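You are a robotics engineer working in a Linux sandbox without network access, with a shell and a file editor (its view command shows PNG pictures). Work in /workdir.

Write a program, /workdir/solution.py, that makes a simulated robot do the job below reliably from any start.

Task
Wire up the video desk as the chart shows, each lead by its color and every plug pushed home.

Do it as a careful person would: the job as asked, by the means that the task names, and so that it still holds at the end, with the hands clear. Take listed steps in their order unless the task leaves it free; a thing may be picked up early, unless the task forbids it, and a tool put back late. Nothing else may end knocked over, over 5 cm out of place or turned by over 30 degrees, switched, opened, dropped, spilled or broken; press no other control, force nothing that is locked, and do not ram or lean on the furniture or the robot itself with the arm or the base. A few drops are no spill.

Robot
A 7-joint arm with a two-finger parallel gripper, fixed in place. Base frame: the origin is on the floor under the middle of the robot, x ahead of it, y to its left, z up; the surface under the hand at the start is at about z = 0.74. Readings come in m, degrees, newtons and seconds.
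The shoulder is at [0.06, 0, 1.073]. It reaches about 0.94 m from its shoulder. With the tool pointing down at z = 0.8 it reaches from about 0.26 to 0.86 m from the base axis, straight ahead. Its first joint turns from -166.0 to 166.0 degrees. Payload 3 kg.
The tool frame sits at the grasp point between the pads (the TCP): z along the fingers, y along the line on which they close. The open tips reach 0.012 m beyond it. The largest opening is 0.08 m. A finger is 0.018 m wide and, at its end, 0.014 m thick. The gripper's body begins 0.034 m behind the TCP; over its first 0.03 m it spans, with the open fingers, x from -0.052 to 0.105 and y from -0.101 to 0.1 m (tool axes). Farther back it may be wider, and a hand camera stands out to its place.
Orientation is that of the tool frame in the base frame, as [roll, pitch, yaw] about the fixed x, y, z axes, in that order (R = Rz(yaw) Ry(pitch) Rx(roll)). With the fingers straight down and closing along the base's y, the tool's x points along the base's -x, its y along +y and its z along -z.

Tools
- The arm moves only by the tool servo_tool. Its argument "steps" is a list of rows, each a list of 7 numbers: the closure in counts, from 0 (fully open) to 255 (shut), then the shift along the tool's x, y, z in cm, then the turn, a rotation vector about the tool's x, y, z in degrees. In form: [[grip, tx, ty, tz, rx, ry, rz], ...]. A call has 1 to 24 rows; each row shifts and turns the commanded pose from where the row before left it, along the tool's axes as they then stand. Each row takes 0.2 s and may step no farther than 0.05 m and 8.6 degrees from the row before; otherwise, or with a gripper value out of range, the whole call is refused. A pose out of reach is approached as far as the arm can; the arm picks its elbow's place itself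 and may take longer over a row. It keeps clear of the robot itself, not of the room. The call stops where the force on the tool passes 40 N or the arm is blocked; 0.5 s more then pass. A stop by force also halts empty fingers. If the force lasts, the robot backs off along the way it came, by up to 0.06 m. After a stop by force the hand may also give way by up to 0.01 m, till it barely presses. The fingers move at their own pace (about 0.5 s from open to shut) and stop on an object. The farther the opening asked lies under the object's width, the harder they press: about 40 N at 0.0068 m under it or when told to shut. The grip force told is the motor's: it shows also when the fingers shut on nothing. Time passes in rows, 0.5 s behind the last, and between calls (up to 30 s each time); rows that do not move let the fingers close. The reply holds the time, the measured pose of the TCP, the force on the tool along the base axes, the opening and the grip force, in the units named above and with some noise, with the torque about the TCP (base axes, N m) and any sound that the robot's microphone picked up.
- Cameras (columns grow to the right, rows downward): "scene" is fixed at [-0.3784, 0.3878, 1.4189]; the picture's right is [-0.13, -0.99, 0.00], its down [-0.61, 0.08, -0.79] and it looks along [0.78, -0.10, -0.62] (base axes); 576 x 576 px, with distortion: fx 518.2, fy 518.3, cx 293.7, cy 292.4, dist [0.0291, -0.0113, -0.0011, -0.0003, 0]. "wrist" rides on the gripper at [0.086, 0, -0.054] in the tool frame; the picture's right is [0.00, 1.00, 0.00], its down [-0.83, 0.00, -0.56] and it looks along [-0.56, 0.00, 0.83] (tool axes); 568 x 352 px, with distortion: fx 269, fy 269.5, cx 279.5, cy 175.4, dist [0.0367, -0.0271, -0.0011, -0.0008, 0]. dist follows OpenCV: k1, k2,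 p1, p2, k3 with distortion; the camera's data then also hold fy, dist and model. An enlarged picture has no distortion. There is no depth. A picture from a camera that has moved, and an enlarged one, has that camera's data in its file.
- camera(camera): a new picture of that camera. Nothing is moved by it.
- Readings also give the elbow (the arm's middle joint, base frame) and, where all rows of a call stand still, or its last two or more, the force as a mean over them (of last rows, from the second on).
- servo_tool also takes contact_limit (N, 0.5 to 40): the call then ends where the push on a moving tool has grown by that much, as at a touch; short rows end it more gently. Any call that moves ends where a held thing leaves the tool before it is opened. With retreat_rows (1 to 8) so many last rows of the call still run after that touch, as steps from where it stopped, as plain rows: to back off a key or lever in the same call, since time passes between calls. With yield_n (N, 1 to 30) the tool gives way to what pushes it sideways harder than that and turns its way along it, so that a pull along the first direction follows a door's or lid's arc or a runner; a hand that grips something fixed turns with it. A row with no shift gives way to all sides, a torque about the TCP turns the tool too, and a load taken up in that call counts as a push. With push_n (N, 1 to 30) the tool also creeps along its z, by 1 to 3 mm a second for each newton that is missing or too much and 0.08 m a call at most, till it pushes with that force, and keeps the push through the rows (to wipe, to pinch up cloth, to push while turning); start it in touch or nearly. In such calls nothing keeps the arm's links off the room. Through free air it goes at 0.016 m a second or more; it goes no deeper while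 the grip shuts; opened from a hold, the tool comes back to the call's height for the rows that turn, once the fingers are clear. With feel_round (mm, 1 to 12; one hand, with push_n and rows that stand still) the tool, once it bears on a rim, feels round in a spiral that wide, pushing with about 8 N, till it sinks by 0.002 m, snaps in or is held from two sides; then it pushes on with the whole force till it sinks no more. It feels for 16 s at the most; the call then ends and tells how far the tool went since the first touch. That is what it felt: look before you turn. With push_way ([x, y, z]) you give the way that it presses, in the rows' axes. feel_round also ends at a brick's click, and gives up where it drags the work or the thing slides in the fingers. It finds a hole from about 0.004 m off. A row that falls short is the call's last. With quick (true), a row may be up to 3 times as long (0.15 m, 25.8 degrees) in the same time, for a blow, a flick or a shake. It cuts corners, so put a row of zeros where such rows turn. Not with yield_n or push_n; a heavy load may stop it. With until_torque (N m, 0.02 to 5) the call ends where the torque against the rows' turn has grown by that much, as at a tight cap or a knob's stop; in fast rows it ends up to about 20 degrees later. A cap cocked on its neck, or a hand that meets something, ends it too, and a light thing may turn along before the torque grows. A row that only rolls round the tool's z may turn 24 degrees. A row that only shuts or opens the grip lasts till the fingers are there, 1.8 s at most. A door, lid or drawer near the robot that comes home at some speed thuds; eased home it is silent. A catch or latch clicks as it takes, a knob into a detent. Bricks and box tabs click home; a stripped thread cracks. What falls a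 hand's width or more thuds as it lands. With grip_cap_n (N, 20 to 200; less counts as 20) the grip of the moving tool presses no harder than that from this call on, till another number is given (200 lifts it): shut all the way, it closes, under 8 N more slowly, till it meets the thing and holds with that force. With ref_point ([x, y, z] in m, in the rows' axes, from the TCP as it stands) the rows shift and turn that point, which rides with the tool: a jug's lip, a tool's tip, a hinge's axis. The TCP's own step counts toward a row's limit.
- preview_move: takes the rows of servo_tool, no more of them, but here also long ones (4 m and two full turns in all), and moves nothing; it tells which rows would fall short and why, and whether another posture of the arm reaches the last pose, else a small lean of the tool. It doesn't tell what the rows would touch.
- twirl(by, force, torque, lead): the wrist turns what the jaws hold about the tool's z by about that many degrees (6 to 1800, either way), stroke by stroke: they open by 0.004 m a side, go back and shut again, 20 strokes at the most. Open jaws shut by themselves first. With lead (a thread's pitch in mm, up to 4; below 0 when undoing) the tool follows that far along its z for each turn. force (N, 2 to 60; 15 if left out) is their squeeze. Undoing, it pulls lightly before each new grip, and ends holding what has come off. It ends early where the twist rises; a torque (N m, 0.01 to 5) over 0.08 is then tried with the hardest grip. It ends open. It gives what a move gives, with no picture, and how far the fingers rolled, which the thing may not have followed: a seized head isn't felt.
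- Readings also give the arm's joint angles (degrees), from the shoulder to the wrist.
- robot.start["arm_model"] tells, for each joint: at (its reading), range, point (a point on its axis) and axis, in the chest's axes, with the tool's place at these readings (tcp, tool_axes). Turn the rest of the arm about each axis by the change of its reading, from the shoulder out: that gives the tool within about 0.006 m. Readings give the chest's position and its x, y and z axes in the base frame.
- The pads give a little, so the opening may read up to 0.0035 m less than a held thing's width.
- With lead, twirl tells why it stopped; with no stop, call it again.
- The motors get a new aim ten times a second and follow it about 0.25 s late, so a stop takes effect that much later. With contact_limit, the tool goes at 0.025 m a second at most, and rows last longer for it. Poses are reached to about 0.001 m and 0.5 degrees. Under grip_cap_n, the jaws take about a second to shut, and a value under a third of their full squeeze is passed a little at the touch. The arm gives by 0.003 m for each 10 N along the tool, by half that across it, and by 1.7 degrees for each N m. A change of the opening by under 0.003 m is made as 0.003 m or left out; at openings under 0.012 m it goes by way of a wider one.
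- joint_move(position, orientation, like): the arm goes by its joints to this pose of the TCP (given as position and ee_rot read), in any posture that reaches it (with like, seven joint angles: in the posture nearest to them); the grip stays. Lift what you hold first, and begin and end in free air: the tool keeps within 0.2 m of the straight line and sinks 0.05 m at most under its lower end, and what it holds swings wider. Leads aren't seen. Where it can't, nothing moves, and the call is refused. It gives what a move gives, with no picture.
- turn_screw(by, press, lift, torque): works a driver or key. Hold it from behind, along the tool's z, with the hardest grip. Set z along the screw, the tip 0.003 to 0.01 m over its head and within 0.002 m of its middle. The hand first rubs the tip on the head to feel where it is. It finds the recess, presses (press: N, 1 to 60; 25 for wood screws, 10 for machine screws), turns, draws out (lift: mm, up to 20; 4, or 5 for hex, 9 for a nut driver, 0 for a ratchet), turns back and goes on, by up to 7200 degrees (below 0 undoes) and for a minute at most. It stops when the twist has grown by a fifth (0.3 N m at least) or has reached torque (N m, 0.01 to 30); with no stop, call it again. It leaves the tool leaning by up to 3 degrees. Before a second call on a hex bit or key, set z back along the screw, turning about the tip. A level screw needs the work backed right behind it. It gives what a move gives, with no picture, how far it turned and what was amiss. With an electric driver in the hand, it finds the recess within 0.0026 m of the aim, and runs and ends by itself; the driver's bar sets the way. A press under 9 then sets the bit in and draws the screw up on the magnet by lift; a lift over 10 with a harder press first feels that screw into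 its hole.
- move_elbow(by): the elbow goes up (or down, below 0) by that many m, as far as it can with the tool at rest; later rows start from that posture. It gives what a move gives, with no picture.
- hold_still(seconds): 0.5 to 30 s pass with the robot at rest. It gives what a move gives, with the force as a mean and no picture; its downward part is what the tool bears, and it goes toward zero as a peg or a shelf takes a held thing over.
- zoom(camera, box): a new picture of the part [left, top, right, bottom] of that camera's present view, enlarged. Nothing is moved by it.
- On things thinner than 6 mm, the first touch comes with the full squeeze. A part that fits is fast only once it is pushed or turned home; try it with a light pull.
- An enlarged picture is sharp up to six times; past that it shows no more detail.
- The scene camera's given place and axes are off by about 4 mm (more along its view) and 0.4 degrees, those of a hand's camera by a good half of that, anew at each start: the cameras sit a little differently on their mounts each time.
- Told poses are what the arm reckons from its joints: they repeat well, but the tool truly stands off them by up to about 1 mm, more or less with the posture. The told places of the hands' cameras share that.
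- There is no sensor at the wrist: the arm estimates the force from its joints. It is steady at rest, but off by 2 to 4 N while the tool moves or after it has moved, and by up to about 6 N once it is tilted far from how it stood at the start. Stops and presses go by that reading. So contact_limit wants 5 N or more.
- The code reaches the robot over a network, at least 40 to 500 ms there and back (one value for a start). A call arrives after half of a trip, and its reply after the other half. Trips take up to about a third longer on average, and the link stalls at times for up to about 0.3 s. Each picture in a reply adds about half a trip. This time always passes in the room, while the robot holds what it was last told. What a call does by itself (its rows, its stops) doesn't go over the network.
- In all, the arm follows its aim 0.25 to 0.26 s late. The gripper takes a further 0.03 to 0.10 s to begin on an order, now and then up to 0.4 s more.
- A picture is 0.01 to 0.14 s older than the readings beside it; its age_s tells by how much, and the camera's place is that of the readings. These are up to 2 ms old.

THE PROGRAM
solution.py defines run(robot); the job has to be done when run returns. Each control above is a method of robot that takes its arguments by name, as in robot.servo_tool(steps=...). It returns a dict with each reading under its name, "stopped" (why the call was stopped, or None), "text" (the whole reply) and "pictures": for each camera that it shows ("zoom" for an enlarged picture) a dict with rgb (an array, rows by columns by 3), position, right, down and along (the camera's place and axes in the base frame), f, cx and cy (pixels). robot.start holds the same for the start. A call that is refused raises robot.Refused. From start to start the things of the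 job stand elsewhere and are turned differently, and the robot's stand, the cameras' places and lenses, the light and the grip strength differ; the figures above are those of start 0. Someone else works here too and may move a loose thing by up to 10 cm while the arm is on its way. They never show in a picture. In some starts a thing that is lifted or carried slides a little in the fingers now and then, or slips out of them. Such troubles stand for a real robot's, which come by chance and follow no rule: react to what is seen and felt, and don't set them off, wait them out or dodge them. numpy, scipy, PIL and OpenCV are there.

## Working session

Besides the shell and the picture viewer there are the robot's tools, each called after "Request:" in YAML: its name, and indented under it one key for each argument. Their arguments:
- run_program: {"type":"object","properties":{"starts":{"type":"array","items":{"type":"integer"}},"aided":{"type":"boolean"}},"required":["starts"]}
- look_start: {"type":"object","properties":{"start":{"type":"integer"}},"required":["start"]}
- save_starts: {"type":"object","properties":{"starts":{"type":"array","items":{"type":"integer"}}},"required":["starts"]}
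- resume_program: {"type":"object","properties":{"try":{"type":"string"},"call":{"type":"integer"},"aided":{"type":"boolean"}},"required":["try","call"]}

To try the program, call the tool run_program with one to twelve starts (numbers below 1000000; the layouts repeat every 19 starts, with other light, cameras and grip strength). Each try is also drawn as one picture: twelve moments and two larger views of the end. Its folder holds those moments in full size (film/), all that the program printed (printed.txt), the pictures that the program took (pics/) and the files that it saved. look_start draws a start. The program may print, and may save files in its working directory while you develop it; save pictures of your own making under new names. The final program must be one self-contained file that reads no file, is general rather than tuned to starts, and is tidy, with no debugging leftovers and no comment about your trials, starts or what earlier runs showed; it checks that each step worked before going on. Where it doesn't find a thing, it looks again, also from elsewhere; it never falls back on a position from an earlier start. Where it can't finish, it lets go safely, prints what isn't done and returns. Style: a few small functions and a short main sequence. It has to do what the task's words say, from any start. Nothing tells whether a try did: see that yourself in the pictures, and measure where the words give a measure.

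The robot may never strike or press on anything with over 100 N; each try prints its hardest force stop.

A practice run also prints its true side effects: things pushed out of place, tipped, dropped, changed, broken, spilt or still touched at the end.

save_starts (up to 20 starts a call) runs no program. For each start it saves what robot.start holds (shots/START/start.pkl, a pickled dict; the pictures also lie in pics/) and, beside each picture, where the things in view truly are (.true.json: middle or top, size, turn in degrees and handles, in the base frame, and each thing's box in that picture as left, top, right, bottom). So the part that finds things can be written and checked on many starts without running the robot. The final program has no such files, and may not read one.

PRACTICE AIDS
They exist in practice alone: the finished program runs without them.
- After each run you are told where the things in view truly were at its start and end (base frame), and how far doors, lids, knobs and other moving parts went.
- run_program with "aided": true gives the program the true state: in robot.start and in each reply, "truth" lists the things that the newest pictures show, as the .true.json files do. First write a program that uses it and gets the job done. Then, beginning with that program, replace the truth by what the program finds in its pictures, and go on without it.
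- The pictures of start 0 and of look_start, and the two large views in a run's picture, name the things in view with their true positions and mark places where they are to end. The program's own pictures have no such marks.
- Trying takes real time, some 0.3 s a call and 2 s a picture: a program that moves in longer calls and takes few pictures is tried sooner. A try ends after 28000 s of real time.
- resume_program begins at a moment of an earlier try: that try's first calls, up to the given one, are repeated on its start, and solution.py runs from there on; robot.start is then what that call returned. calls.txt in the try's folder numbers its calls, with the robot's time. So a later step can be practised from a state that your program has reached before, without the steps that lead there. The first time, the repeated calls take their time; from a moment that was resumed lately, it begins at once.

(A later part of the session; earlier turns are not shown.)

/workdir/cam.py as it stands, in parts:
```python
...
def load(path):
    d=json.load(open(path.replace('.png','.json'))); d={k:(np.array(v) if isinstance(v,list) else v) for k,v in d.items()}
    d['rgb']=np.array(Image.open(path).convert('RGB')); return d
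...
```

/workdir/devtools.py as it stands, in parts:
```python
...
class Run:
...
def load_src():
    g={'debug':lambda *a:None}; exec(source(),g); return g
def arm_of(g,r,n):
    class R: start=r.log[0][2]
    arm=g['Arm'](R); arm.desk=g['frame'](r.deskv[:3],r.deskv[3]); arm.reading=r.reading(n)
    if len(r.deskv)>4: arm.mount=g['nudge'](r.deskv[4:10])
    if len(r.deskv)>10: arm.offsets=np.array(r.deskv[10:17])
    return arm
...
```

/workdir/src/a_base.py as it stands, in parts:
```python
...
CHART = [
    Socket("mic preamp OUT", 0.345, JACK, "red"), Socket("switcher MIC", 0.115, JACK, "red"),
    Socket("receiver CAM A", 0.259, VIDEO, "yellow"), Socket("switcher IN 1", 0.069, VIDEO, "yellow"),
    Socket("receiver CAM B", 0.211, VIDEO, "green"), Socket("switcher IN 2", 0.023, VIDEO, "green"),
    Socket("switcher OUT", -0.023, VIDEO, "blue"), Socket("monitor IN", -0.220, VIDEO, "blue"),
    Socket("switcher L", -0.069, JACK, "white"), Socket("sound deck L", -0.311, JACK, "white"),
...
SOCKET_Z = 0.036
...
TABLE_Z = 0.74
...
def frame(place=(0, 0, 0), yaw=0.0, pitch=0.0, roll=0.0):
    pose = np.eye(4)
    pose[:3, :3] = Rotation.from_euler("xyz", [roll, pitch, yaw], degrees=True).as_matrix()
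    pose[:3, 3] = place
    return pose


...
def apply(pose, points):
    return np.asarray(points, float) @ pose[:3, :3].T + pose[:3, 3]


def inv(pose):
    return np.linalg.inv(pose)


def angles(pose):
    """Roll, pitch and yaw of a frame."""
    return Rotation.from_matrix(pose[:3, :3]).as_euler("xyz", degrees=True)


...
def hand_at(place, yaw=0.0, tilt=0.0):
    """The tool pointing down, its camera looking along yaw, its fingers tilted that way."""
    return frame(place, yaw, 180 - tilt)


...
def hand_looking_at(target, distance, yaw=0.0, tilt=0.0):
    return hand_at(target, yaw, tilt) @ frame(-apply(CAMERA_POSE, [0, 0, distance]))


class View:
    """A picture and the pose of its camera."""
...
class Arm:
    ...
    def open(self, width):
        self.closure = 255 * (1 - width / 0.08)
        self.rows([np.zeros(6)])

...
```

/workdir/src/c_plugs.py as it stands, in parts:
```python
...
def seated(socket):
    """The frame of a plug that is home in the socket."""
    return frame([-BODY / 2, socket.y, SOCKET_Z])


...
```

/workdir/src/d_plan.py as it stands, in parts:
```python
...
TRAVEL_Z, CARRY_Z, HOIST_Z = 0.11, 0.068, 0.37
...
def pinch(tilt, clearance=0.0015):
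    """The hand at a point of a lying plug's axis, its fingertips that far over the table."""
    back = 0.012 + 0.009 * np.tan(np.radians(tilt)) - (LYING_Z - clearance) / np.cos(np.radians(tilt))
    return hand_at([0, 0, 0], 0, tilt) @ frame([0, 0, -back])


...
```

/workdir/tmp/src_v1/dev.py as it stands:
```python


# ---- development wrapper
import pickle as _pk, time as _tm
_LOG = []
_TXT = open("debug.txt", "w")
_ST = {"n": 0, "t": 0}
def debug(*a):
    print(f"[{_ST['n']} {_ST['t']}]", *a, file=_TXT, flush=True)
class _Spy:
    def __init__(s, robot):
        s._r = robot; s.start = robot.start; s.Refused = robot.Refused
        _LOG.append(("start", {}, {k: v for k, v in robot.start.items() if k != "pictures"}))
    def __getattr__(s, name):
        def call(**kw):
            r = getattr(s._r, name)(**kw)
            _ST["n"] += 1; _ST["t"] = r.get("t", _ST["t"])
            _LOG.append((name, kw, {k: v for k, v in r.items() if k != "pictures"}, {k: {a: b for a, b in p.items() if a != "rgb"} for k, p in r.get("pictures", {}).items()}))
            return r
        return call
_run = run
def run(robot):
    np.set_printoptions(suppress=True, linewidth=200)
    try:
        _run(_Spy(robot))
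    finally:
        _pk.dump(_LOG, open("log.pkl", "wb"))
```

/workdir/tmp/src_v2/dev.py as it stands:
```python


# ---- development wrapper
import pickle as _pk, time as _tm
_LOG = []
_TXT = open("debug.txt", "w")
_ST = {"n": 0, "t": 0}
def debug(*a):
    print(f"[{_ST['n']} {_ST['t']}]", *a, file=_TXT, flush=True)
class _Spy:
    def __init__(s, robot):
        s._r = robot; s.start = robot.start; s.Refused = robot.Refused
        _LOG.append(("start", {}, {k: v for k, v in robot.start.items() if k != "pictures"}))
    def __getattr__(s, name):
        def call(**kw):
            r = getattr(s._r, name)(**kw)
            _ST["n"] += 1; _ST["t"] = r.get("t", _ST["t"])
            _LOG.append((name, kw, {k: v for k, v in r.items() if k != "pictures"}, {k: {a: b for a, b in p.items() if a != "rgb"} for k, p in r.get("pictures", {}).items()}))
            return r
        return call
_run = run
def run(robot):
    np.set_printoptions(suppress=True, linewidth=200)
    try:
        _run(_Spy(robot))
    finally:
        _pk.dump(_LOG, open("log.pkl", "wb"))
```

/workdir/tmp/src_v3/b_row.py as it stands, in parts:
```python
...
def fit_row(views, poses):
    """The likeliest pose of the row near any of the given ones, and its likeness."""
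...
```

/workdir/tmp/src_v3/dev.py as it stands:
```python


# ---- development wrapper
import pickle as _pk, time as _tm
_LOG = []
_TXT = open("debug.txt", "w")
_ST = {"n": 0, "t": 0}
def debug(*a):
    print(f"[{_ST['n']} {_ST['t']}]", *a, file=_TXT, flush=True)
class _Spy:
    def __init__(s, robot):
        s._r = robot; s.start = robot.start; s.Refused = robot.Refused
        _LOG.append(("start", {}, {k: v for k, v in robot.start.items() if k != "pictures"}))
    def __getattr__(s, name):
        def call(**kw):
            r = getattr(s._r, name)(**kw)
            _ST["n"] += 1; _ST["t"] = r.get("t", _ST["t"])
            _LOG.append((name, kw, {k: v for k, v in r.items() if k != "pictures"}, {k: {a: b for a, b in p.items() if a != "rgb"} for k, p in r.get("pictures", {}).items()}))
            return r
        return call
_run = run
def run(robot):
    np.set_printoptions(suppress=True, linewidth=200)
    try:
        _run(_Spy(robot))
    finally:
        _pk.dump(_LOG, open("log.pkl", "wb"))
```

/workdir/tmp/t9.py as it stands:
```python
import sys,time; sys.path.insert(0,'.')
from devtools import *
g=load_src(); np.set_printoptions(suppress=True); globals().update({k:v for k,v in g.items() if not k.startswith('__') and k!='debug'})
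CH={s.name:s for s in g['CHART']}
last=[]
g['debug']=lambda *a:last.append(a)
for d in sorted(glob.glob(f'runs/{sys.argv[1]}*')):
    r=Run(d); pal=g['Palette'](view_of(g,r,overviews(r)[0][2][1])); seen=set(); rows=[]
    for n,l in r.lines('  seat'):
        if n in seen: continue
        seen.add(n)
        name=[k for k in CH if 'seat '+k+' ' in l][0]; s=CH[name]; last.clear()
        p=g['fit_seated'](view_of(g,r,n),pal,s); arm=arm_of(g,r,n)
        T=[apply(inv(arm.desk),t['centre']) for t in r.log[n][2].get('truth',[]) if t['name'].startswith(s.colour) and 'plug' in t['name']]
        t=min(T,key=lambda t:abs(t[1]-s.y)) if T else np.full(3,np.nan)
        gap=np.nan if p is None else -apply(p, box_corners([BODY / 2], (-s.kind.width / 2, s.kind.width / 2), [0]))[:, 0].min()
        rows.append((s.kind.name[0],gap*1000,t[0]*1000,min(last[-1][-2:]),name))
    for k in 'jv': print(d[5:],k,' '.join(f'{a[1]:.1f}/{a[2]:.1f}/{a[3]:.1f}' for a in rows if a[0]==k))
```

```bash
cd /workdir; python3 summ.py 027; cat summ.py; ls runs/027_start75; python3 tmp/t9.py 027
```

```text
== runs/027_start59 moves 16 t 940.2 All plugs are home.
  0 c35 switcher L: SHIFT relay 0.0 2.24 [-0.303 -0.229] 156 [ 0.013 -0.327] False
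  6 c213 switcher IN 1: TROUBLE the arm was stopped: stopped in row 5: the held thing left the tool; the commanded pose is
  inserts 12 snaps 12
== runs/027_start67 moves 13 t 694.4 All plugs are home.
  inserts 12 snaps 12
== runs/027_start68 moves 13 t 749.3 All plugs are home.
  inserts 12 snaps 12
== runs/027_start70 moves 15 t 770.2 All plugs are home.
  4 c149 monitor IN: SHIFT drag 0.0 1.27 [-0.116 -0.123] 145 [-0.08  0.01] False
  7 c239 switcher R: felt [-0.0127  0.0002 -0.0004] stopped in row 3: it sank and bears again, or is held from two sides; the commanded pose is now the
  9 c283 switcher IN 1: SHIFT drag 0.0 5.86 [-0.064  0.18 ] -176 [-0.09 -0.03] False
  inserts 12 snaps 12
== runs/027_start71 moves 17 t 891.6 All plugs are home.
  0 c35 switcher OUT: SHIFT relay 0.77 4.46 [-0.181 -0.067] 180 [-0.055 -0.043] False
  1 c61 receiver CAM A: SHIFT drag 1.12 2.11 [-0.211  0.238] -164 [-0.07 -0.03] False
  7 c219 receiver CAM A: SHIFT drag 1.5 2.73 [-0.191  0.189] -105 [-0.02 -0.04] False
  11 c320 switcher L: SHIFT drag 1.51 2.7 [-0.166 -0.2  ] -173 [-0.1   0.05] False
  inserts 12 snaps 12
== runs/027_start72 moves 16 t 862.8 All plugs are home.
  3 c121 switcher L: SHIFT carry 1.09 4.06 [-0.165 -0.156] -106 [-0.056 -0.043] False
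  7 c224 receiver CAM A: SHIFT drag 1.39 6.04 [-0.194  0.034] -105 [-0.01 -0.1 ] False
  9 c276 receiver CAM A: SHIFT drag 1.38 4.88 [-0.189  0.055] -120 [-0.03 -0.07] False
  12 c381 receiver CAM A: felt [-0.0016 -0.0008 -0.0015] stopped in row 3: it sank and bears again, or is held from two sides; the commanded pose is now the
  inserts 13 snaps 12
== runs/027_start73 moves 15 t 845.1 All plugs are home.
  6 c215 mic preamp OUT: felt [-0.0108  0.0003  0.0003] stopped in row 3: it sank and bears again, or is held from two sides; the commanded pose is now the
  7 c229 switcher L: SHIFT drag 0.0 1.04 [-0.15  -0.182] 170 [-0.09  0.03] False
  11 c336 sound deck L: SHIFT drag 0.0 1.9 [-0.164 -0.231] 119 [-0.04  0.04] False
  inserts 12 snaps 12
== runs/027_start74 moves 15 t 822.6 All plugs are home.
  3 c121 switcher IN 1: SHIFT carry 1.08 3.07 [-0.107  0.168] 134 [ 0.03  -0.101] False
  8 c256 monitor IN: SHIFT drag 0.0 1.78 [-0.12  -0.119] 143 [-0.09  0.02] False
  13 c406 monitor IN: felt [-0.0029 -0.0003 -0.0005] stopped in row 3: it sank and bears again, or is held from two sides; the commanded pose is now the
  inserts 12 snaps 12
== runs/027_start75 moves 18 t 893.3 All plugs are home.
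  4 c151 switcher IN 2: SHIFT drag 0.0 1.15 [-0.078  0.109] 159 [-0.06 -0.1 ] False
  10 c318 receiver CAM A: SHIFT drag 0.0 1.94 [-0.18  0.15] -174 [ 0.05 -0.05] False
  12 c377 receiver CAM A: TROUBLE the arm was stopped: stopped in row 6: the force on the tool changed by as much as was ask
  14 c429 receiver CAM A: SHIFT drag 1.21 2.92 [-0.189  0.116] 155 [-0.07  0.01] False
  inserts 12 snaps 12
import sys
from devtools import *
for d in sorted(glob.glob(f'runs/{sys.argv[1]}*')):
    r=Run(d); print('==',d, 'moves',len(r.lines('MOVE')),'t',r.reading(len(r.log)-1)['t'], open(d+'/printed.txt').read().strip()[-150:])
    ev=[(n,l.split('] ',1)[1]) for k in ('TROUBLE','OUT ','PROUD','felt') for n,l in r.lines('] '+k)]+[(n,l) for n,l in r.sounds() if 'snap' not in l]
    ev+=[(n,'SHIFT '+l.split('grasp ')[1].replace('array','')) for n,l in r.lines('] grasp') if l.endswith('False')]
    mv=r.lines('MOVE')
    for n,l in sorted(ev):
        k=max([i for i,(m,_) in enumerate(mv) if m<=n] or [0]); print(f'  {k} c{n} {mv[k][1].split("MOVE ")[1] if mv else ""}:',l[:130])
    print('  inserts',len(r.lines('] probe')),'snaps',sum('snap' in l for n,l in r.sounds()))
calls.txt
debug.txt
film
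film.png
log.pkl
pics
printed.txt
solution.py
027_start59 j -1.1/nan/1.0 -1.0/nan/1.0 -1.1/nan/1.0 -1.0/nan/0.9 -1.1/nan/1.0 -0.6/nan/1.0 -1.2/nan/0.9 -0.9/nan/0.9
027_start59 v -1.5/nan/1.0 -1.3/nan/0.9 -1.7/nan/1.0 -1.5/nan/1.0 -1.9/nan/1.0 -1.5/nan/1.0 -1.4/nan/1.0 -1.7/nan/0.9 -1.6/nan/1.0
027_start67 j -1.3/nan/0.9 -1.5/nan/1.0 -1.1/nan/1.0 -1.3/nan/0.9 0.0/nan/0.9 -0.8/nan/1.0
027_start67 v -1.6/nan/1.0 -2.0/nan/1.0 -1.7/nan/1.0 -1.8/nan/0.9 -1.7/nan/1.0 -2.0/nan/0.8
027_start68 j -1.1/nan/1.0 -1.2/nan/1.0 -1.3/nan/1.0 -0.8/nan/1.0 -1.2/nan/1.0 -1.0/nan/0.8
027_start68 v -1.6/nan/0.9 -1.7/nan/1.0 -1.6/nan/1.0 -1.6/nan/1.0 -1.9/nan/1.0 -1.7/nan/1.0
027_start70 j -0.8/nan/0.9 -0.6/nan/1.0 -0.8/nan/1.0 -0.5/nan/1.0 -1.1/nan/1.0 -1.2/nan/1.0
027_start70 v -1.5/nan/1.0 -1.2/nan/0.9 -1.4/nan/1.0 -1.5/nan/1.0 -1.5/nan/1.0 -1.2/nan/1.0
027_start71 j -0.9/nan/0.9 -1.1/nan/0.9 -0.7/nan/0.9 -0.9/nan/1.0 -0.9/nan/0.9 -1.0/nan/0.9
027_start71 v -1.2/nan/1.0 -1.8/nan/1.0 -1.5/nan/1.0 -1.9/nan/1.0 -1.8/nan/1.0 -1.7/nan/1.0
027_start72 j -1.1/nan/1.0 -1.3/nan/0.9 -1.0/nan/0.9 -1.1/nan/1.0 -0.4/nan/0.9 -0.6/nan/1.0
027_start72 v -1.2/nan/1.0 -1.3/nan/0.9 -1.4/nan/1.0 -1.8/nan/1.0 -1.5/nan/1.0 -1.7/nan/0.9
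027_start73 j -1.3/nan/0.9 -1.4/nan/1.0 -0.8/nan/1.0 -1.3/nan/0.9 -1.0/nan/0.9 -0.9/nan/0.9
027_start73 v -1.8/nan/1.0 -1.8/nan/1.0 -1.9/nan/1.0 -1.5/nan/1.0 -1.5/nan/1.0 -2.0/nan/1.0
027_start74 j -1.1/nan/0.9 -1.0/nan/0.9 -0.8/nan/1.0 -0.8/nan/0.9 -0.3/nan/1.0 -0.6/nan/1.0
027_start74 v -1.5/nan/1.0 -1.5/nan/1.0 -1.4/nan/1.0 -1.6/nan/1.0 -1.5/nan/1.0 -1.4/nan/1.0
027_start75 j -0.7/nan/1.0 -0.6/nan/0.9 -1.4/nan/0.9 -1.2/nan/1.0 -1.5/nan/0.9 -1.5/nan/0.9 -0.6/nan/1.0 -0.6/nan/0.9 -1.2/nan/1.0 -1.0/nan/0.9 -1.2/nan/0.9 -1.6/nan/0.9
027_start75 v -1.6/nan/0.9 -1.7/nan/0.9 -0.8/nan/1.0 -2.0/nan/1.0 -1.4/nan/0.9 -2.0/nan/0.9 -0.3/nan/1.0 -1.9/nan/1.0 -2.0/nan/1.0 -1.9/nan/1.0
```

View /workdir/runs/027_start75/film.png

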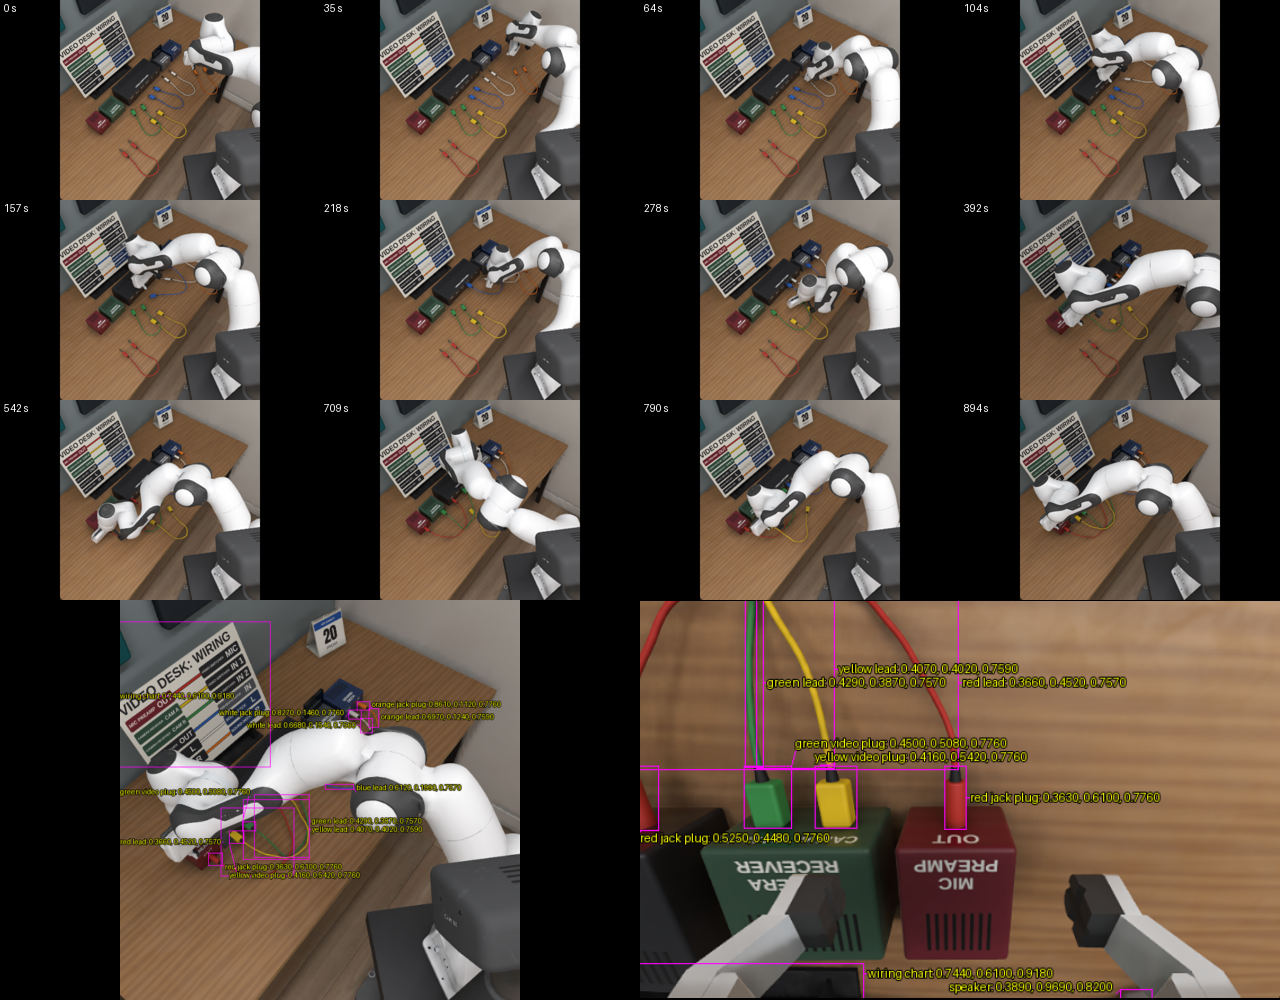

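```bash
cd /workdir; cat devtools.py mkres.py; echo ----; grep -v "  option\|  order\|  under" runs/027_start72/debug.txt | awk -F'[][ ]' '$2>=350 && $2<=410' | cut -c1-200; echo ---; grep -v "  seat" runs/027_start75/debug.txt | awk -F'[][ ]' '$2>=340 && $2<=440' | cut -c1-220
```

```text
import pickle,glob,json,os,sys
from PIL import Image
import numpy as np, cv2
def source(upto='z'):
    return ''.join(open(f).read() for f in sorted(glob.glob('src/[a-z]_*.py')) if os.path.basename(f)[0]<=upto)
def debug(*a): print(*a)
def picture(run,n):
    f=[x for x in glob.glob(f'{run}/pics/{n:03d}_*.png')][0]
    d=json.load(open(f[:-4]+'.json')); d['rgb']=np.array(Image.open(f).convert('RGB')); return d
def numbers(run): return sorted(int(os.path.basename(f).split('_')[0]) for f in glob.glob(f'{run}/pics/*.png'))
def grid(ims,cols,out='tmp/a.png'):
    h=max(i.shape[0] for i in ims);w=max(i.shape[1] for i in ims)
    M=np.zeros((h*((len(ims)+cols-1)//cols),w*cols,3),np.uint8)
    for k,i in enumerate(ims):
        if i.ndim==2: i=np.dstack([i]*3)
        M[h*(k//cols):h*(k//cols)+i.shape[0],w*(k%cols):w*(k%cols)+i.shape[1]]=i
    Image.fromarray(M).save(out)
class Run:
    def __init__(s,run):
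        s.dir=glob.glob(f'runs/{run}*')[0] if not os.path.isdir(run) else run
        s.log=pickle.load(open(s.dir+'/log.pkl','rb'))
        files=[f for f in sorted(glob.glob(s.dir+'/pics/*.png'),key=lambda f:int(os.path.basename(f).split('_')[0])) if not os.path.basename(f).startswith('000')]
        calls=[i for i,e in enumerate(s.log) if i and e[3]]
        s.file=dict(zip(calls,files)) if len(calls)==len(files) else print('mismatch',len(calls),len(files))
        s.text=open(s.dir+'/debug.txt').read().splitlines()
        for l in s.text:
            if '] desk ' in l:
                s.deskv=[float(v) for v in l.split('] desk ')[1].split()]
    def rgb(s,n): return np.array(Image.open(s.file[n]).convert('RGB'))
    def pic(s,n):
        d=dict(list(s.log[n][3].values())[0]); d['rgb']=s.rgb(n); return d
    def reading(s,n):
        while 'position' not in s.log[n][2]: n-=1
        return s.log[n][2]
    def lines(s,key): return [(int(l[1:].split()[0]),l) for l in s.text if l.startswith('[') and key in l]
    def sounds(s): return [(i,l) for i,e in enumerate(s.log) for l in e[2].get('text','').splitlines() if l.startswith('heard')]
    def show(s,ns,cols=4,scale=0.7,out='tmp/a.png'):
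        ims=[]
        for n in ns:
            im=cv2.resize(s.rgb(n),None,fx=scale,fy=scale,interpolation=cv2.INTER_AREA); cv2.putText(im,str(n),(4,16),0,0.55,(255,255,0),1); ims.append(im)
        grid(ims,cols,out)
def load_src():
    g={'debug':lambda *a:None}; exec(source(),g); return g
def arm_of(g,r,n):
    class R: start=r.log[0][2]
    arm=g['Arm'](R); arm.desk=g['frame'](r.deskv[:3],r.deskv[3]); arm.reading=r.reading(n)
    if len(r.deskv)>4: arm.mount=g['nudge'](r.deskv[4:10])
    if len(r.deskv)>10: arm.offsets=np.array(r.deskv[10:17])
    return arm
def view_of(g,r,n):
    arm=arm_of(g,r,n); v=arm.place(g['View'](r.pic(n),arm.reading['joint angles']))
    v.hand=arm.pose; gap=arm.reading['opening']/2
    v.fingers=[g['apply'](v.hand,g['box_corners']((-0.011,0.011),(s*(gap-0.002),s*(gap+0.03)),(-0.03,0.015))) for s in (-1,1)]
    return v
def topview(g,r,ns,step=0.001):
    vs=[view_of(g,r,n) for n in ns]
    y,x=np.meshgrid(np.arange(0.47,-0.47,-step),np.arange(0.02,-0.34,-step)); G=np.dstack([x,y,0*x+0.0075])
    out=np.zeros(G.shape,np.uint8); best=np.full(x.shape,9.)
    for v in vs:
        d=np.linalg.norm(G-v.pose[:3,3],axis=-1); im=v.sample(G); ok=(d<best)&(im.max(-1)>0); out[ok]=im[ok]; best[ok]=d[ok]
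    return out
def overviews(r):
    res=[]
    for n,l in r.lines('MOVE'):
        res.append((n,l.split('MOVE')[1],[k for k in r.file if k<=n][-3:]))
    return res
def story(r,which=None,cols=3,step=0.0017,out='tmp/a.png'):
    g=load_src(); ims=[]
    for i,(n,name,ns) in enumerate(overviews(r)):
        if which is None or i in which:
            im=topview(g,r,ns,step); cv2.putText(im,f'{i} c{n} {name}',(4,im.shape[0]-5),0,0.5,(255,255,0),1); ims.append(im)
    grid(ims,cols,out)
"""usage: mkres.py RUN CALL body.py  -> solution.py for resume_program; body defines test(arm, robot, done)"""
import sys
from devtools import *
r=Run(sys.argv[1]); n=int(sys.argv[2]); s0=r.log[0][2]
w=json.load(open(r.dir+'/pics/000_wrist.json'))
w={k:w[k] for k in ('position','right','down','along','f','fy','cx','cy','dist')}
clo=[e[1]['steps'][-1][0] for e in r.log[1:n+1] if e[0]=='servo_tool'][-1]
pre=f'''
def run(robot):
    now = robot.start
    robot.start = dict({ {k:s0[k] for k in ('chest position','arm_model','position','ee_rot')}!r}, pictures={{"wrist": dict({w!r}, rgb=np.zeros((352,568,3),np.uint8))}})
    arm = Arm(robot); arm.reading = {{k: v for k, v in {r.reading(n)!r}.items()}} if "position" not in now else now
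    arm.desk = frame({r.deskv[:3]}, {r.deskv[3]}); arm.mount = nudge({r.deskv[4:10] or [0]*6}); arm.closure = {clo}; arm.offsets = np.array({r.deskv[10:17] or [0]*7})
    debug("desk", *{r.deskv})
    test(arm, robot)
'''
open('solution.py','w').write(source()+open(sys.argv[3]).read()+pre+open('src/dev.py').read())
----
[350 635.8] MOVE receiver CAM A
[352 641.3] hover [-0.1973  0.081   0.0075] [ 0.   0.  82.3]
[352 641.3] grasp insert 2.2 2.2 [-0.2    0.066] -118 [-0.013 -0.025] True
[357 652.1] closed 0.0203 [-0.3, 0.8, 0.9] [ 0.0003 -0.      0.0005]
[362 668.3]   share 0.93 1
[362 668.3] hold [ 7.3 -0.  -1.1] [-0.2  0.6  0.1] 0.0203
[365 675.9] probe [-0.005   0.0001 -0.0012] True 0
[366 677.4] press [-0.0449  0.2594  0.0427] [-19.8  -1.7   4.5] 0 True
[367 678.2] press [-0.0445  0.2597  0.0414] [-26.9  -1.6   2.5] 0 True
[368 679.1] press [-0.0442  0.2595  0.0402] [-29.4  -1.3   1.7] 0 True
[369 680.0] press [-0.0433  0.2595  0.0387] [-32.   -1.5  -0.4] 0 True
[370 680.9] press [-0.0424  0.2597  0.0366] [-33.7  -0.8  -1.3] 0 True
[371 681.7] press [-0.0413  0.2596  0.0357] [-36.7  -0.8  -2.1] 0 True
[372 682.6] press [-0.0406  0.26    0.035 ] [-37.4  -0.8  -4.3] 0 True
[373 683.6] press [-0.04    0.26    0.0348] [-0.6  0.7  0.6] 0 False
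[376 688.8]   share 0.88 1
[376 688.8] hold [-3.8 -0.2  3.2] [ -0.3 -16.3   0.4] 0.0203
[380 697.6] probe [-0.0052  0.0005 -0.0007] True 0
[381 709.8] felt [-0.0016 -0.0008 -0.0015] stopped in row 3: it sank and bears again, or is held from two sides; the commanded pose is now the measured one
[382 710.8] press [-0.0354  0.2584  0.045 ] [-13.2  -0.8   3.8] 0 True
[383 711.7] press [-0.0341  0.2583  0.0452] [-15.1  -0.6   3.8] 0 True
[384 712.5] press [-0.034   0.2584  0.0453] [-21.8  -1.5   6. ] 0 True
[385 713.4] press [-0.0301  0.2587  0.045 ] [-16.9  -1.2   5. ] 1 True
[386 714.3] press [-0.0301  0.2589  0.045 ] [-22.3  -2.9   7.1] 1 True
[396 727.2] MOVE switcher R
[398 730.8] hover [-0.1394 -0.3144  0.0075] [ 0.   0.  -8.7]
[398 730.8] grasp insert 0.0 0.0 [-0.143 -0.314] 171 [-0.014  0.002] True
[403 740.6] closed 0.0137 [0.4, 1.1, 0.9] [ 0.0001  0.0001 -0.0006]
[408 754.8]   share 0.93 1
[408 754.8] hold [-1.3 -0.2  0.2] [-0.   0.3 -0. ] 0.0137
---
[342 606.4] closed 0.0203 [0.0, -0.2, 0.5] [-0.0002 -0.0003 -0.0001]
[347 614.5]   share 1.0 1
[347 614.5] hold [1.9 0.1 0.1] [-0.1  1.7  0.2] 0.0203
[350 622.3] probe [-0.0021 -0.0003 -0.0006] False 0
[351 623.5] press [-0.0214  0.0226  0.0433] [-17.5   2.4   1.5] 1 True
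[352 624.3] press [-0.0212  0.0228  0.0434] [-25.    2.9   2.6] 1 True
[362 638.0]   order [('receiver CAM A', 0.0), ('switcher IN 1', 0.0)]
[362 638.0]   under [('yellow', 'green')]
[362 638.0]   option insert receiver CAM A 0.0 0.0 [-0.01  0.  ] 0.0
[362 638.0] MOVE receiver CAM A
[364 643.1] hover [-0.1283  0.0996  0.0075] [ 0.   0.  -7.4]
[364 643.1] grasp insert 0.0 0.0 [-0.132  0.1  ] 173 [-0.014  0.002] True
[370 653.9] closed 0.0203 [-1.3, -0.3, 1.5] [-0.      0.0001 -0.0005]
[377 677.4] TROUBLE the arm was stopped: stopped in row 6: the force on the tool changed by as much as was ask
[387 691.6] MOVE inspect
[427 730.1]   order [('receiver CAM A', 8.0), ('switcher IN 1', 0.0)]
[427 730.1]   under []
[427 730.1]   option insert switcher IN 1 0.0 0.0 [-0.01  0.01] 3.84
[427 730.1]   option drag receiver CAM A 4.91 6.1 [-0.1   0.08] -1.84
[427 730.1]   option drag receiver CAM A 4.3 7.01 [-0.1 -0. ] -1.29
[427 730.1]   option drag receiver CAM A 9.05 10.33 [-0.1   0.01] 0.7
[427 730.1]   option drag receiver CAM A 2.78 4.06 [-0.1   0.01] -3.06
[427 730.1]   option drag receiver CAM A 1.21 2.5 [-0.09  0.01] -4.0
[427 730.1]   option drag receiver CAM A 1.3 2.68 [-0.09  0.02] -3.89
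[427 730.1]   option drag receiver CAM A 1.39 2.97 [-0.07  0.06] -3.72
[427 730.1]   option drag receiver CAM A 1.48 3.08 [-0.07  0.06] -3.65
[427 730.1]   option drag receiver CAM A 1.57 3.36 [-0.06  0.07] -3.49
[427 730.1]   option drag receiver CAM A 1.76 4.33 [-0.04  0.06] -2.9
[427 730.1] MOVE receiver CAM A
[429 735.2] hover [-0.1294  0.0992  0.0075] [  0.    0.  -12.5]
[429 735.2] grasp drag 1.21 2.92 [-0.189  0.116] 155 [-0.07  0.01] False
[434 745.0] closed 0.0024 [0.0, -1.0, -0.4] [-0.0001  0.0002 -0.    ]
```

```bash
cd /workdir; for d in runs/02[5-7]_*; do n=${d##*start}; echo "$((n % 19)) $n $(grep '] desk' $d/debug.txt | awk '{printf "%.3f %.3f %.1f", $4,$5,$7}')"; done | sort -n | python3 -c "
import sys,numpy as np
for l in sys.stdin:
    a,n,x,y,w=l.split(); x,y,w=map(float,(x,y,w)); c,s=np.cos(np.radians(w)),np.sin(np.radians(w))
    print(a,n,x,y,w,'robot in desk frame',round(-(c*x+s*y),3),round(-(-s*x+c*y),3))
"
```

```text
0 57 0.506 0.406 45.0 robot in desk frame -0.645 0.071
1 58 0.694 -0.121 -0.1 robot in desk frame -0.694 0.12
2 40 0.541 0.441 45.0 robot in desk frame -0.694 0.071
2 59 0.54 0.441 45.0 robot in desk frame -0.694 0.07
3 41 0.506 0.406 44.9 robot in desk frame -0.645 0.07
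4 61 0.647 0.406 44.9 robot in desk frame -0.745 0.169
5 62 0.646 0.406 45.0 robot in desk frame -0.744 0.17
6 63 0.541 0.442 45.0 robot in desk frame -0.695 0.07
7 64 0.507 0.405 44.9 robot in desk frame -0.645 0.071
8 65 0.577 0.406 44.9 robot in desk frame -0.695 0.12
9 66 0.595 -0.121 -0.1 robot in desk frame -0.595 0.12
10 67 0.646 0.407 45.0 robot in desk frame -0.745 0.169
11 68 0.434 0.548 45.1 robot in desk frame -0.695 -0.079
12 50 0.594 -0.12 -0.1 robot in desk frame -0.594 0.119
13 70 0.336 -0.505 -45.0 robot in desk frame -0.595 0.12
14 52 0.54 0.371 45.1 robot in desk frame -0.644 0.121
14 71 0.541 0.37 45.0 robot in desk frame -0.644 0.121
15 72 0.612 0.371 45.0 robot in desk frame -0.695 0.17
16 73 0.54 0.442 45.1 robot in desk frame -0.694 0.071
17 74 0.611 0.371 45.0 robot in desk frame -0.694 0.17
18 75 0.612 0.37 44.9 robot in desk frame -0.695 0.17
```

```bash
cd /workdir; cat > tmp/t30.py <<'E'
from devtools import *
g=load_src(); globals().update(g)
r=Run('027_start67')
arm=arm_of(g,r,0)
def ext(hand):
    pose = arm.desk @ hand
    wrist = apply(pose, [0, 0, -0.207]) - apply(arm.chest, arm.model["point"][1])
    along = wrist @ pose[:3, 2]
    across = np.linalg.norm(wrist - along * pose[:3, 2])
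    return np.hypot(across - 0.088, along)
print('stand | survey max ext | overview | dock tilt14, 22 (worst) | hold | gap')
for x in (-0.545,-0.595,-0.645,-0.695,-0.745,-0.795):
  for y in (-0.18,-0.13,-0.08,0.02,0.12,0.17,0.22):
    arm.desk=frame([0,0,TABLE_Z])@inv(frame([x,y,0]))
    sv=[hand_looking_at([0, yy, SOCKET_Z], distance, yaw, tilt) for yy, side in ((0.28, 1), (0.07, -1), (-0.08, 1), (-0.29, -1)) for distance, yaw, tilt in ((0.25, 28 * side, 0), (0.19, 0, 12), (0.22, -28 * side, 25))]
    ov=[hand_at([-0.21, 0.8 * yy, 0.30], tilt=-8) for yy in (-0.3,0,0.3)]
    def dk(t): return max(ext(seated(s)@frame([-0.002,0,0])@pinch(t)) for s in CHART)
    hold=max(min(ext(hand_at([xx, s.y + a, CARRY_Z], tilt=t)) for xx, t in ((-0.115, -12), (-0.15, -2)) for a in (0, 0.02, -0.02)) for s in CHART)
    gap=max(min(ext(hand_looking_at([-0.025, s.y, SOCKET_Z], 0.21, yaw, t)) for yaw, t in ((0, -12), (25, 5), (-25, 5), (0, 15))) for s in CHART)
    print(x,y,'| %.3f | %.3f | %.3f %.3f | %.3f | %.3f'%(max(map(ext,sv)),max(map(ext,ov)),dk(14),dk(22),hold,gap))
E
PYTHONPATH=. python3 tmp/t30.py
```

```text
Traceback (most recent call last):
  File "/workdir/tmp/t30.py", line 1, in <module>
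    from devtools import *
  File "/workdir/devtools.py", line 3, in <module>
    import numpy as np, cv2
ModuleNotFoundError: No module named 'cv2'
```

```bash
cd /workdir; echo $PYTHONPATH; PYTHONPATH=.:$PYTHONPATH python3 tmp/t30.py
```

```text
stand | survey max ext | overview | dock tilt14, 22 (worst) | hold | gap
-0.545 -0.18 | 0.547 | 0.466 | 0.590 0.577 | 0.525 | 0.541
-0.545 -0.13 | 0.505 | 0.430 | 0.553 0.538 | 0.485 | 0.500
-0.545 -0.08 | 0.467 | 0.397 | 0.517 0.502 | 0.446 | 0.461
-0.545 0.02 | 0.438 | 0.361 | 0.486 0.470 | 0.412 | 0.426
-0.545 0.12 | 0.505 | 0.423 | 0.555 0.541 | 0.488 | 0.503
-0.545 0.17 | 0.547 | 0.459 | 0.593 0.580 | 0.528 | 0.544
-0.545 0.22 | 0.590 | 0.497 | 0.632 0.619 | 0.570 | 0.587
-0.595 -0.18 | 0.575 | 0.495 | 0.622 0.608 | 0.555 | 0.570
-0.595 -0.13 | 0.536 | 0.461 | 0.586 0.571 | 0.516 | 0.531
-0.595 -0.08 | 0.507 | 0.430 | 0.552 0.537 | 0.479 | 0.494
-0.595 0.02 | 0.480 | 0.396 | 0.523 0.507 | 0.447 | 0.461
-0.595 0.12 | 0.536 | 0.455 | 0.589 0.574 | 0.519 | 0.534
-0.595 0.17 | 0.575 | 0.488 | 0.625 0.610 | 0.558 | 0.573
-0.595 0.22 | 0.616 | 0.524 | 0.663 0.649 | 0.598 | 0.614
-0.645 -0.18 | 0.606 | 0.527 | 0.656 0.640 | 0.586 | 0.601
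-0.645 -0.13 | 0.576 | 0.495 | 0.622 0.606 | 0.550 | 0.564
-0.645 -0.08 | 0.548 | 0.465 | 0.590 0.573 | 0.515 | 0.529
-0.645 0.02 | 0.523 | 0.433 | 0.562 0.545 | 0.485 | 0.498
-0.645 0.12 | 0.576 | 0.488 | 0.624 0.608 | 0.552 | 0.567
-0.645 0.17 | 0.606 | 0.520 | 0.659 0.643 | 0.589 | 0.604
-0.645 0.22 | 0.644 | 0.554 | 0.695 0.680 | 0.627 | 0.643
-0.695 -0.18 | 0.645 | 0.561 | 0.692 0.675 | 0.620 | 0.635
-0.695 -0.13 | 0.617 | 0.530 | 0.659 0.642 | 0.585 | 0.599
-0.695 -0.08 | 0.591 | 0.502 | 0.629 0.611 | 0.553 | 0.566
-0.695 0.02 | 0.568 | 0.472 | 0.602 0.585 | 0.524 | 0.537
-0.695 0.12 | 0.617 | 0.524 | 0.661 0.645 | 0.588 | 0.602
-0.695 0.17 | 0.645 | 0.554 | 0.694 0.678 | 0.623 | 0.638
-0.695 0.22 | 0.676 | 0.587 | 0.729 0.713 | 0.659 | 0.675
-0.745 -0.18 | 0.686 | 0.597 | 0.729 0.712 | 0.656 | 0.670
-0.745 -0.13 | 0.659 | 0.568 | 0.698 0.680 | 0.623 | 0.637
-0.745 -0.08 | 0.635 | 0.541 | 0.669 0.651 | 0.592 | 0.605
-0.745 0.02 | 0.613 | 0.513 | 0.644 0.626 | 0.565 | 0.578
-0.745 0.12 | 0.659 | 0.562 | 0.700 0.682 | 0.625 | 0.639
-0.745 0.17 | 0.686 | 0.591 | 0.731 0.714 | 0.658 | 0.673
-0.745 0.22 | 0.715 | 0.622 | 0.764 0.748 | 0.693 | 0.708
-0.795 -0.18 | 0.728 | 0.634 | 0.767 0.749 | 0.693 | 0.707
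-0.795 -0.13 | 0.702 | 0.607 | 0.738 0.719 | 0.661 | 0.675
-0.795 -0.08 | 0.679 | 0.582 | 0.710 0.691 | 0.632 | 0.645
-0.795 0.02 | 0.659 | 0.556 | 0.687 0.668 | 0.607 | 0.619
-0.795 0.12 | 0.702 | 0.601 | 0.740 0.722 | 0.664 | 0.677
-0.795 0.17 | 0.728 | 0.629 | 0.769 0.752 | 0.695 | 0.710
-0.795 0.22 | 0.755 | 0.658 | 0.801 0.784 | 0.729 | 0.744
```

```bash
cd /workdir; ls shots | wc -l; ls tmp/*.py | tr '\n' ' '; grep -l fit_row tmp/*.py; cat $(grep -l fit_row tmp/*.py | tail -1)
```

```text
79
tmp/body.py tmp/dp.py tmp/dp2.py tmp/lay.py tmp/m1.py tmp/m2.py tmp/main1.py tmp/mate.py tmp/row.py tmp/row2.py tmp/t1.py tmp/t10.py tmp/t11.py tmp/t12.py tmp/t13.py tmp/t14.py tmp/t15.py tmp/t2.py tmp/t20.py tmp/t21.py tmp/t22.py tmp/t23.py tmp/t24.py tmp/t3.py tmp/t30.py tmp/t4.py tmp/t5.py tmp/t6.py tmp/t7.py tmp/t8.py tmp/t9.py tmp/lay.py
tmp/row2.py
tmp/t22.py
tmp/t23.py
import sys; sys.path.insert(0,'.')
from devtools import *
g=load_src(); np.set_printoptions(suppress=True,precision=3,linewidth=160); globals().update({k:v for k,v in g.items() if not k.startswith('__') and k not in('debug','grid')})
L={int(k):v for k,v in json.load(open('tmp/layouts.json')).items()}
desk={k:Run(v).deskv for k,v in L.items()}
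reach, bearing, skew = np.array(list(product(np.arange(0.45, 0.95, 0.025), np.arange(-150, 150, 2.0), np.arange(-40, 41, 4.0)))).T
anywhere = np.column_stack([reach * np.cos(np.radians(bearing)), reach * np.sin(np.radians(bearing)), bearing + skew])
out=[];ims=[]
for d in sorted(glob.glob('shots/*'),key=lambda d:int(d.split('/')[1])):
    n=int(d.split('/')[1]); s=pickle.load(open(d+'/start.pkl','rb')); v=View(s['pictures']['scene']); v.pose=frame([0,0,-TABLE_Z])@v.told
    pose,l=fit_row([v],anywhere); k=desk[n%19]
    out.append((n,round(float(l),2),round(float(np.hypot(*(pose[:2,3]-k[:2])))*1000),round(float(angles(pose)[2]-k[3]),1)))
    if n<12:
        y,x=np.meshgrid(np.arange(0.6,-0.6,-0.003),np.arange(0.1,-0.6,-0.003)); im=v.sample(apply(pose,np.dstack([x,y,0*x])))
        for xx in (-0.3,-0.4,-0.5): im[int((0.1-xx)/0.003),::4]=(0,255,255)
        ims.append(im)
print(out); grid(ims,3)
```

```bash
cd /workdir; cat > tmp/t31.py <<'E'
from devtools import *
g=load_src(); np.set_printoptions(suppress=True,precision=3,linewidth=160); globals().update({k:v for k,v in g.items() if not k.startswith('__') and k not in('debug','grid')})
L={int(k):v for k,v in json.load(open('tmp/layouts.json')).items()}
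desk={k:Run(v).deskv for k,v in L.items()}
reach, bearing, skew = np.array(list(product(np.arange(0.45, 0.95, 0.025), np.arange(-150, 150, 2.0), np.arange(-40, 41, 4.0)))).T
anywhere = np.column_stack([reach * np.cos(np.radians(bearing)), reach * np.sin(np.radians(bearing)), bearing + skew])
for d in sorted(glob.glob('shots/*'),key=lambda d:int(d.split('/')[1]))[19:57]:
    n=int(d.split('/')[1]); s=pickle.load(open(d+'/start.pkl','rb')); vs=[View(s['pictures'][c]) for c in ('scene','wrist')]
    for v in vs: v.pose=frame([0,0,-TABLE_Z])@v.told
    k=desk[n%19]; o=[]
    for use in (vs[:1],vs[1:],vs):
        pose,l=fit_row(use,anywhere); o.append((round(float(l),2),round(float(np.hypot(*(pose[:2,3]-k[:2])))*1000),round(float(angles(pose)[2]-k[3]),1)))
    print(n,n%19,*o,np.round(apply(inv(frame(k[:3],k[3])),s['position']),2))
E
time python3 tmp/t31.py
```

```text
50 12 (0.74, 4, -0.7) (0.77, 4, -0.2) (0.72, 2, -0.6) [-0.17 -0.12  0.32]
1000 12 (0.8, 10, -0.4) (0.7, 5, -0.2) (0.71, 5, -0.4) [-0.12  0.16  0.37]
1001 13 (0.78, 9, -0.4) (0.49, 7, 1.3) (0.63, 6, 0.9) [-0.1  -0.03  0.33]
1002 14 (0.83, 14, 0.4) (0.64, 3, -0.7) (0.71, 8, -0.2) [-0.18  0.03  0.36]
1003 15 (0.84, 10, 0.2) (0.41, 1, -0.2) (0.61, 7, -0.7) [-0.3  -0.17  0.3 ]
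1004 16 (0.72, 8, -0.3) (0.6, 3, -0.3) (0.64, 3, -0.0) [-0.33  0.33  0.3 ]
1005 17 (0.82, 19, 0.4) (0.77, 1, -0.7) (0.7, 17, 0.5) [-0.21  0.14  0.34]
1006 18 (0.84, 6, -0.0) (0.26, 365, -65.4) (0.5, 4, -0.4) [-0.44 -0.24  0.28]
1007 0 (0.75, 16, -0.2) (0.67, 3, -0.9) (0.66, 7, -0.6) [-0.18  0.29  0.27]
1008 1 (0.71, 9, 0.9) (0.62, 7, 0.5) (0.64, 5, 0.0) [-0.33  0.34  0.36]
1009 2 (0.83, 7, 0.2) (0.4, 8, -0.3) (0.61, 7, 0.0) [-0.32 -0.2   0.32]
1010 3 (0.81, 19, -0.3) (0.76, 3, -0.4) (0.73, 3, -0.6) [-0.17  0.19  0.29]
1011 4 (0.75, 10, -1.0) (0.65, 7, 0.3) (0.68, 9, -0.6) [-0.28  0.08  0.31]
1012 5 (0.89, 15, 1.0) (0.41, 7, -0.2) (0.61, 10, -0.1) [-0.32 -0.09  0.29]
1013 6 (0.76, 7, -0.7) (0.81, 4, -0.3) (0.75, 1, -0.4) [-0.2   0.23  0.32]
1014 7 (0.88, 12, 0.4) (0.43, 17, -2.5) (0.64, 10, 0.0) [-0.12 -0.07  0.36]
1015 8 (0.84, 18, 0.6) (0.3, 16, -1.7) (0.53, 21, 0.9) [-0.4  -0.28  0.29]
1016 9 (0.88, 17, 0.6) (0.67, 9, 0.1) (0.75, 12, 0.1) [-0.18 -0.13  0.32]
1017 10 (0.9, 10, 0.6) (0.32, 402, -68.5) (0.57, 9, 0.1) [-0.5  -0.16  0.3 ]
1018 11 (0.85, 5, 0.5) (0.77, 6, -0.0) (0.8, 6, 0.1) [-0.29  0.08  0.38]
1019 12 (0.79, 10, -0.3) (0.61, 6, -0.1) (0.69, 7, 0.1) [-0.22  0.29  0.37]
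1020 13 (0.7, 6, 0.0) (0.52, 5, 0.4) (0.61, 5, 0.1) [-0.11 -0.05  0.29]
1021 14 (0.75, 8, -0.4) (0.47, 5, -0.4) (0.59, 5, -0.6) [-0.2  -0.09  0.32]
1022 15 (0.83, 6, 0.2) (0.57, 5, -0.4) (0.69, 4, -0.1) [-0.31 -0.01  0.38]
1023 16 (0.63, 5, 0.6) (0.61, 8, -0.5) (0.62, 5, 0.2) [-0.14  0.1   0.28]
1024 17 (0.85, 13, 0.4) (0.54, 4, 0.4) (0.68, 8, -0.2) [-0.23  0.02  0.31]
1025 18 (0.82, 10, 0.4) (0.42, 4, 0.1) (0.61, 7, 0.4) [-0.31 -0.12  0.36]
1026 0 (0.79, 8, -0.6) (0.43, 8, 0.0) (0.57, 7, -0.1) [-0.29 -0.13  0.34]
1027 1 (0.77, 5, 0.4) (0.66, 4, 0.4) (0.71, 4, 0.1) [-0.34 -0.04  0.36]
1028 2 (0.86, 18, 0.4) (0.43, 9, -0.2) (0.62, 17, 0.4) [-0.33 -0.12  0.31]
1029 3 (0.86, 26, 0.2) (0.57, 9, 0.1) (0.65, 28, 0.2) [-0.14  0.07  0.28]
1030 4 (0.83, 7, 0.3) (0.46, 8, 0.0) (0.64, 7, 0.0) [-0.39 -0.04  0.33]
1031 5 (0.86, 22, 0.5) (0.78, 9, -0.2) (0.75, 11, -0.1) [-0.19  0.2   0.32]
1032 6 (0.8, 9, -0.4) (0.34, 4, -0.3) (0.55, 7, -0.7) [-0.4  -0.19  0.32]
1033 7 (0.85, 15, -0.1) (0.34, 8, -1.0) (0.57, 12, -0.7) [-0.39 -0.25  0.37]
1034 8 (0.68, 6, -0.4) (0.56, 9, -0.7) (0.62, 7, -0.4) [-0.24  0.02  0.32]
1035 9 (0.84, 15, -0.4) (0.7, 8, -0.6) (0.75, 9, -0.6) [-0.26 -0.24  0.35]
1036 10 (0.66, 59, 1.9) (0.78, 3, -0.5) (0.63, 6, -1.0) [-0.19  0.16  0.3 ]
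real	1m18.215s
user	1m16.153s
sys	0m3.153s
```

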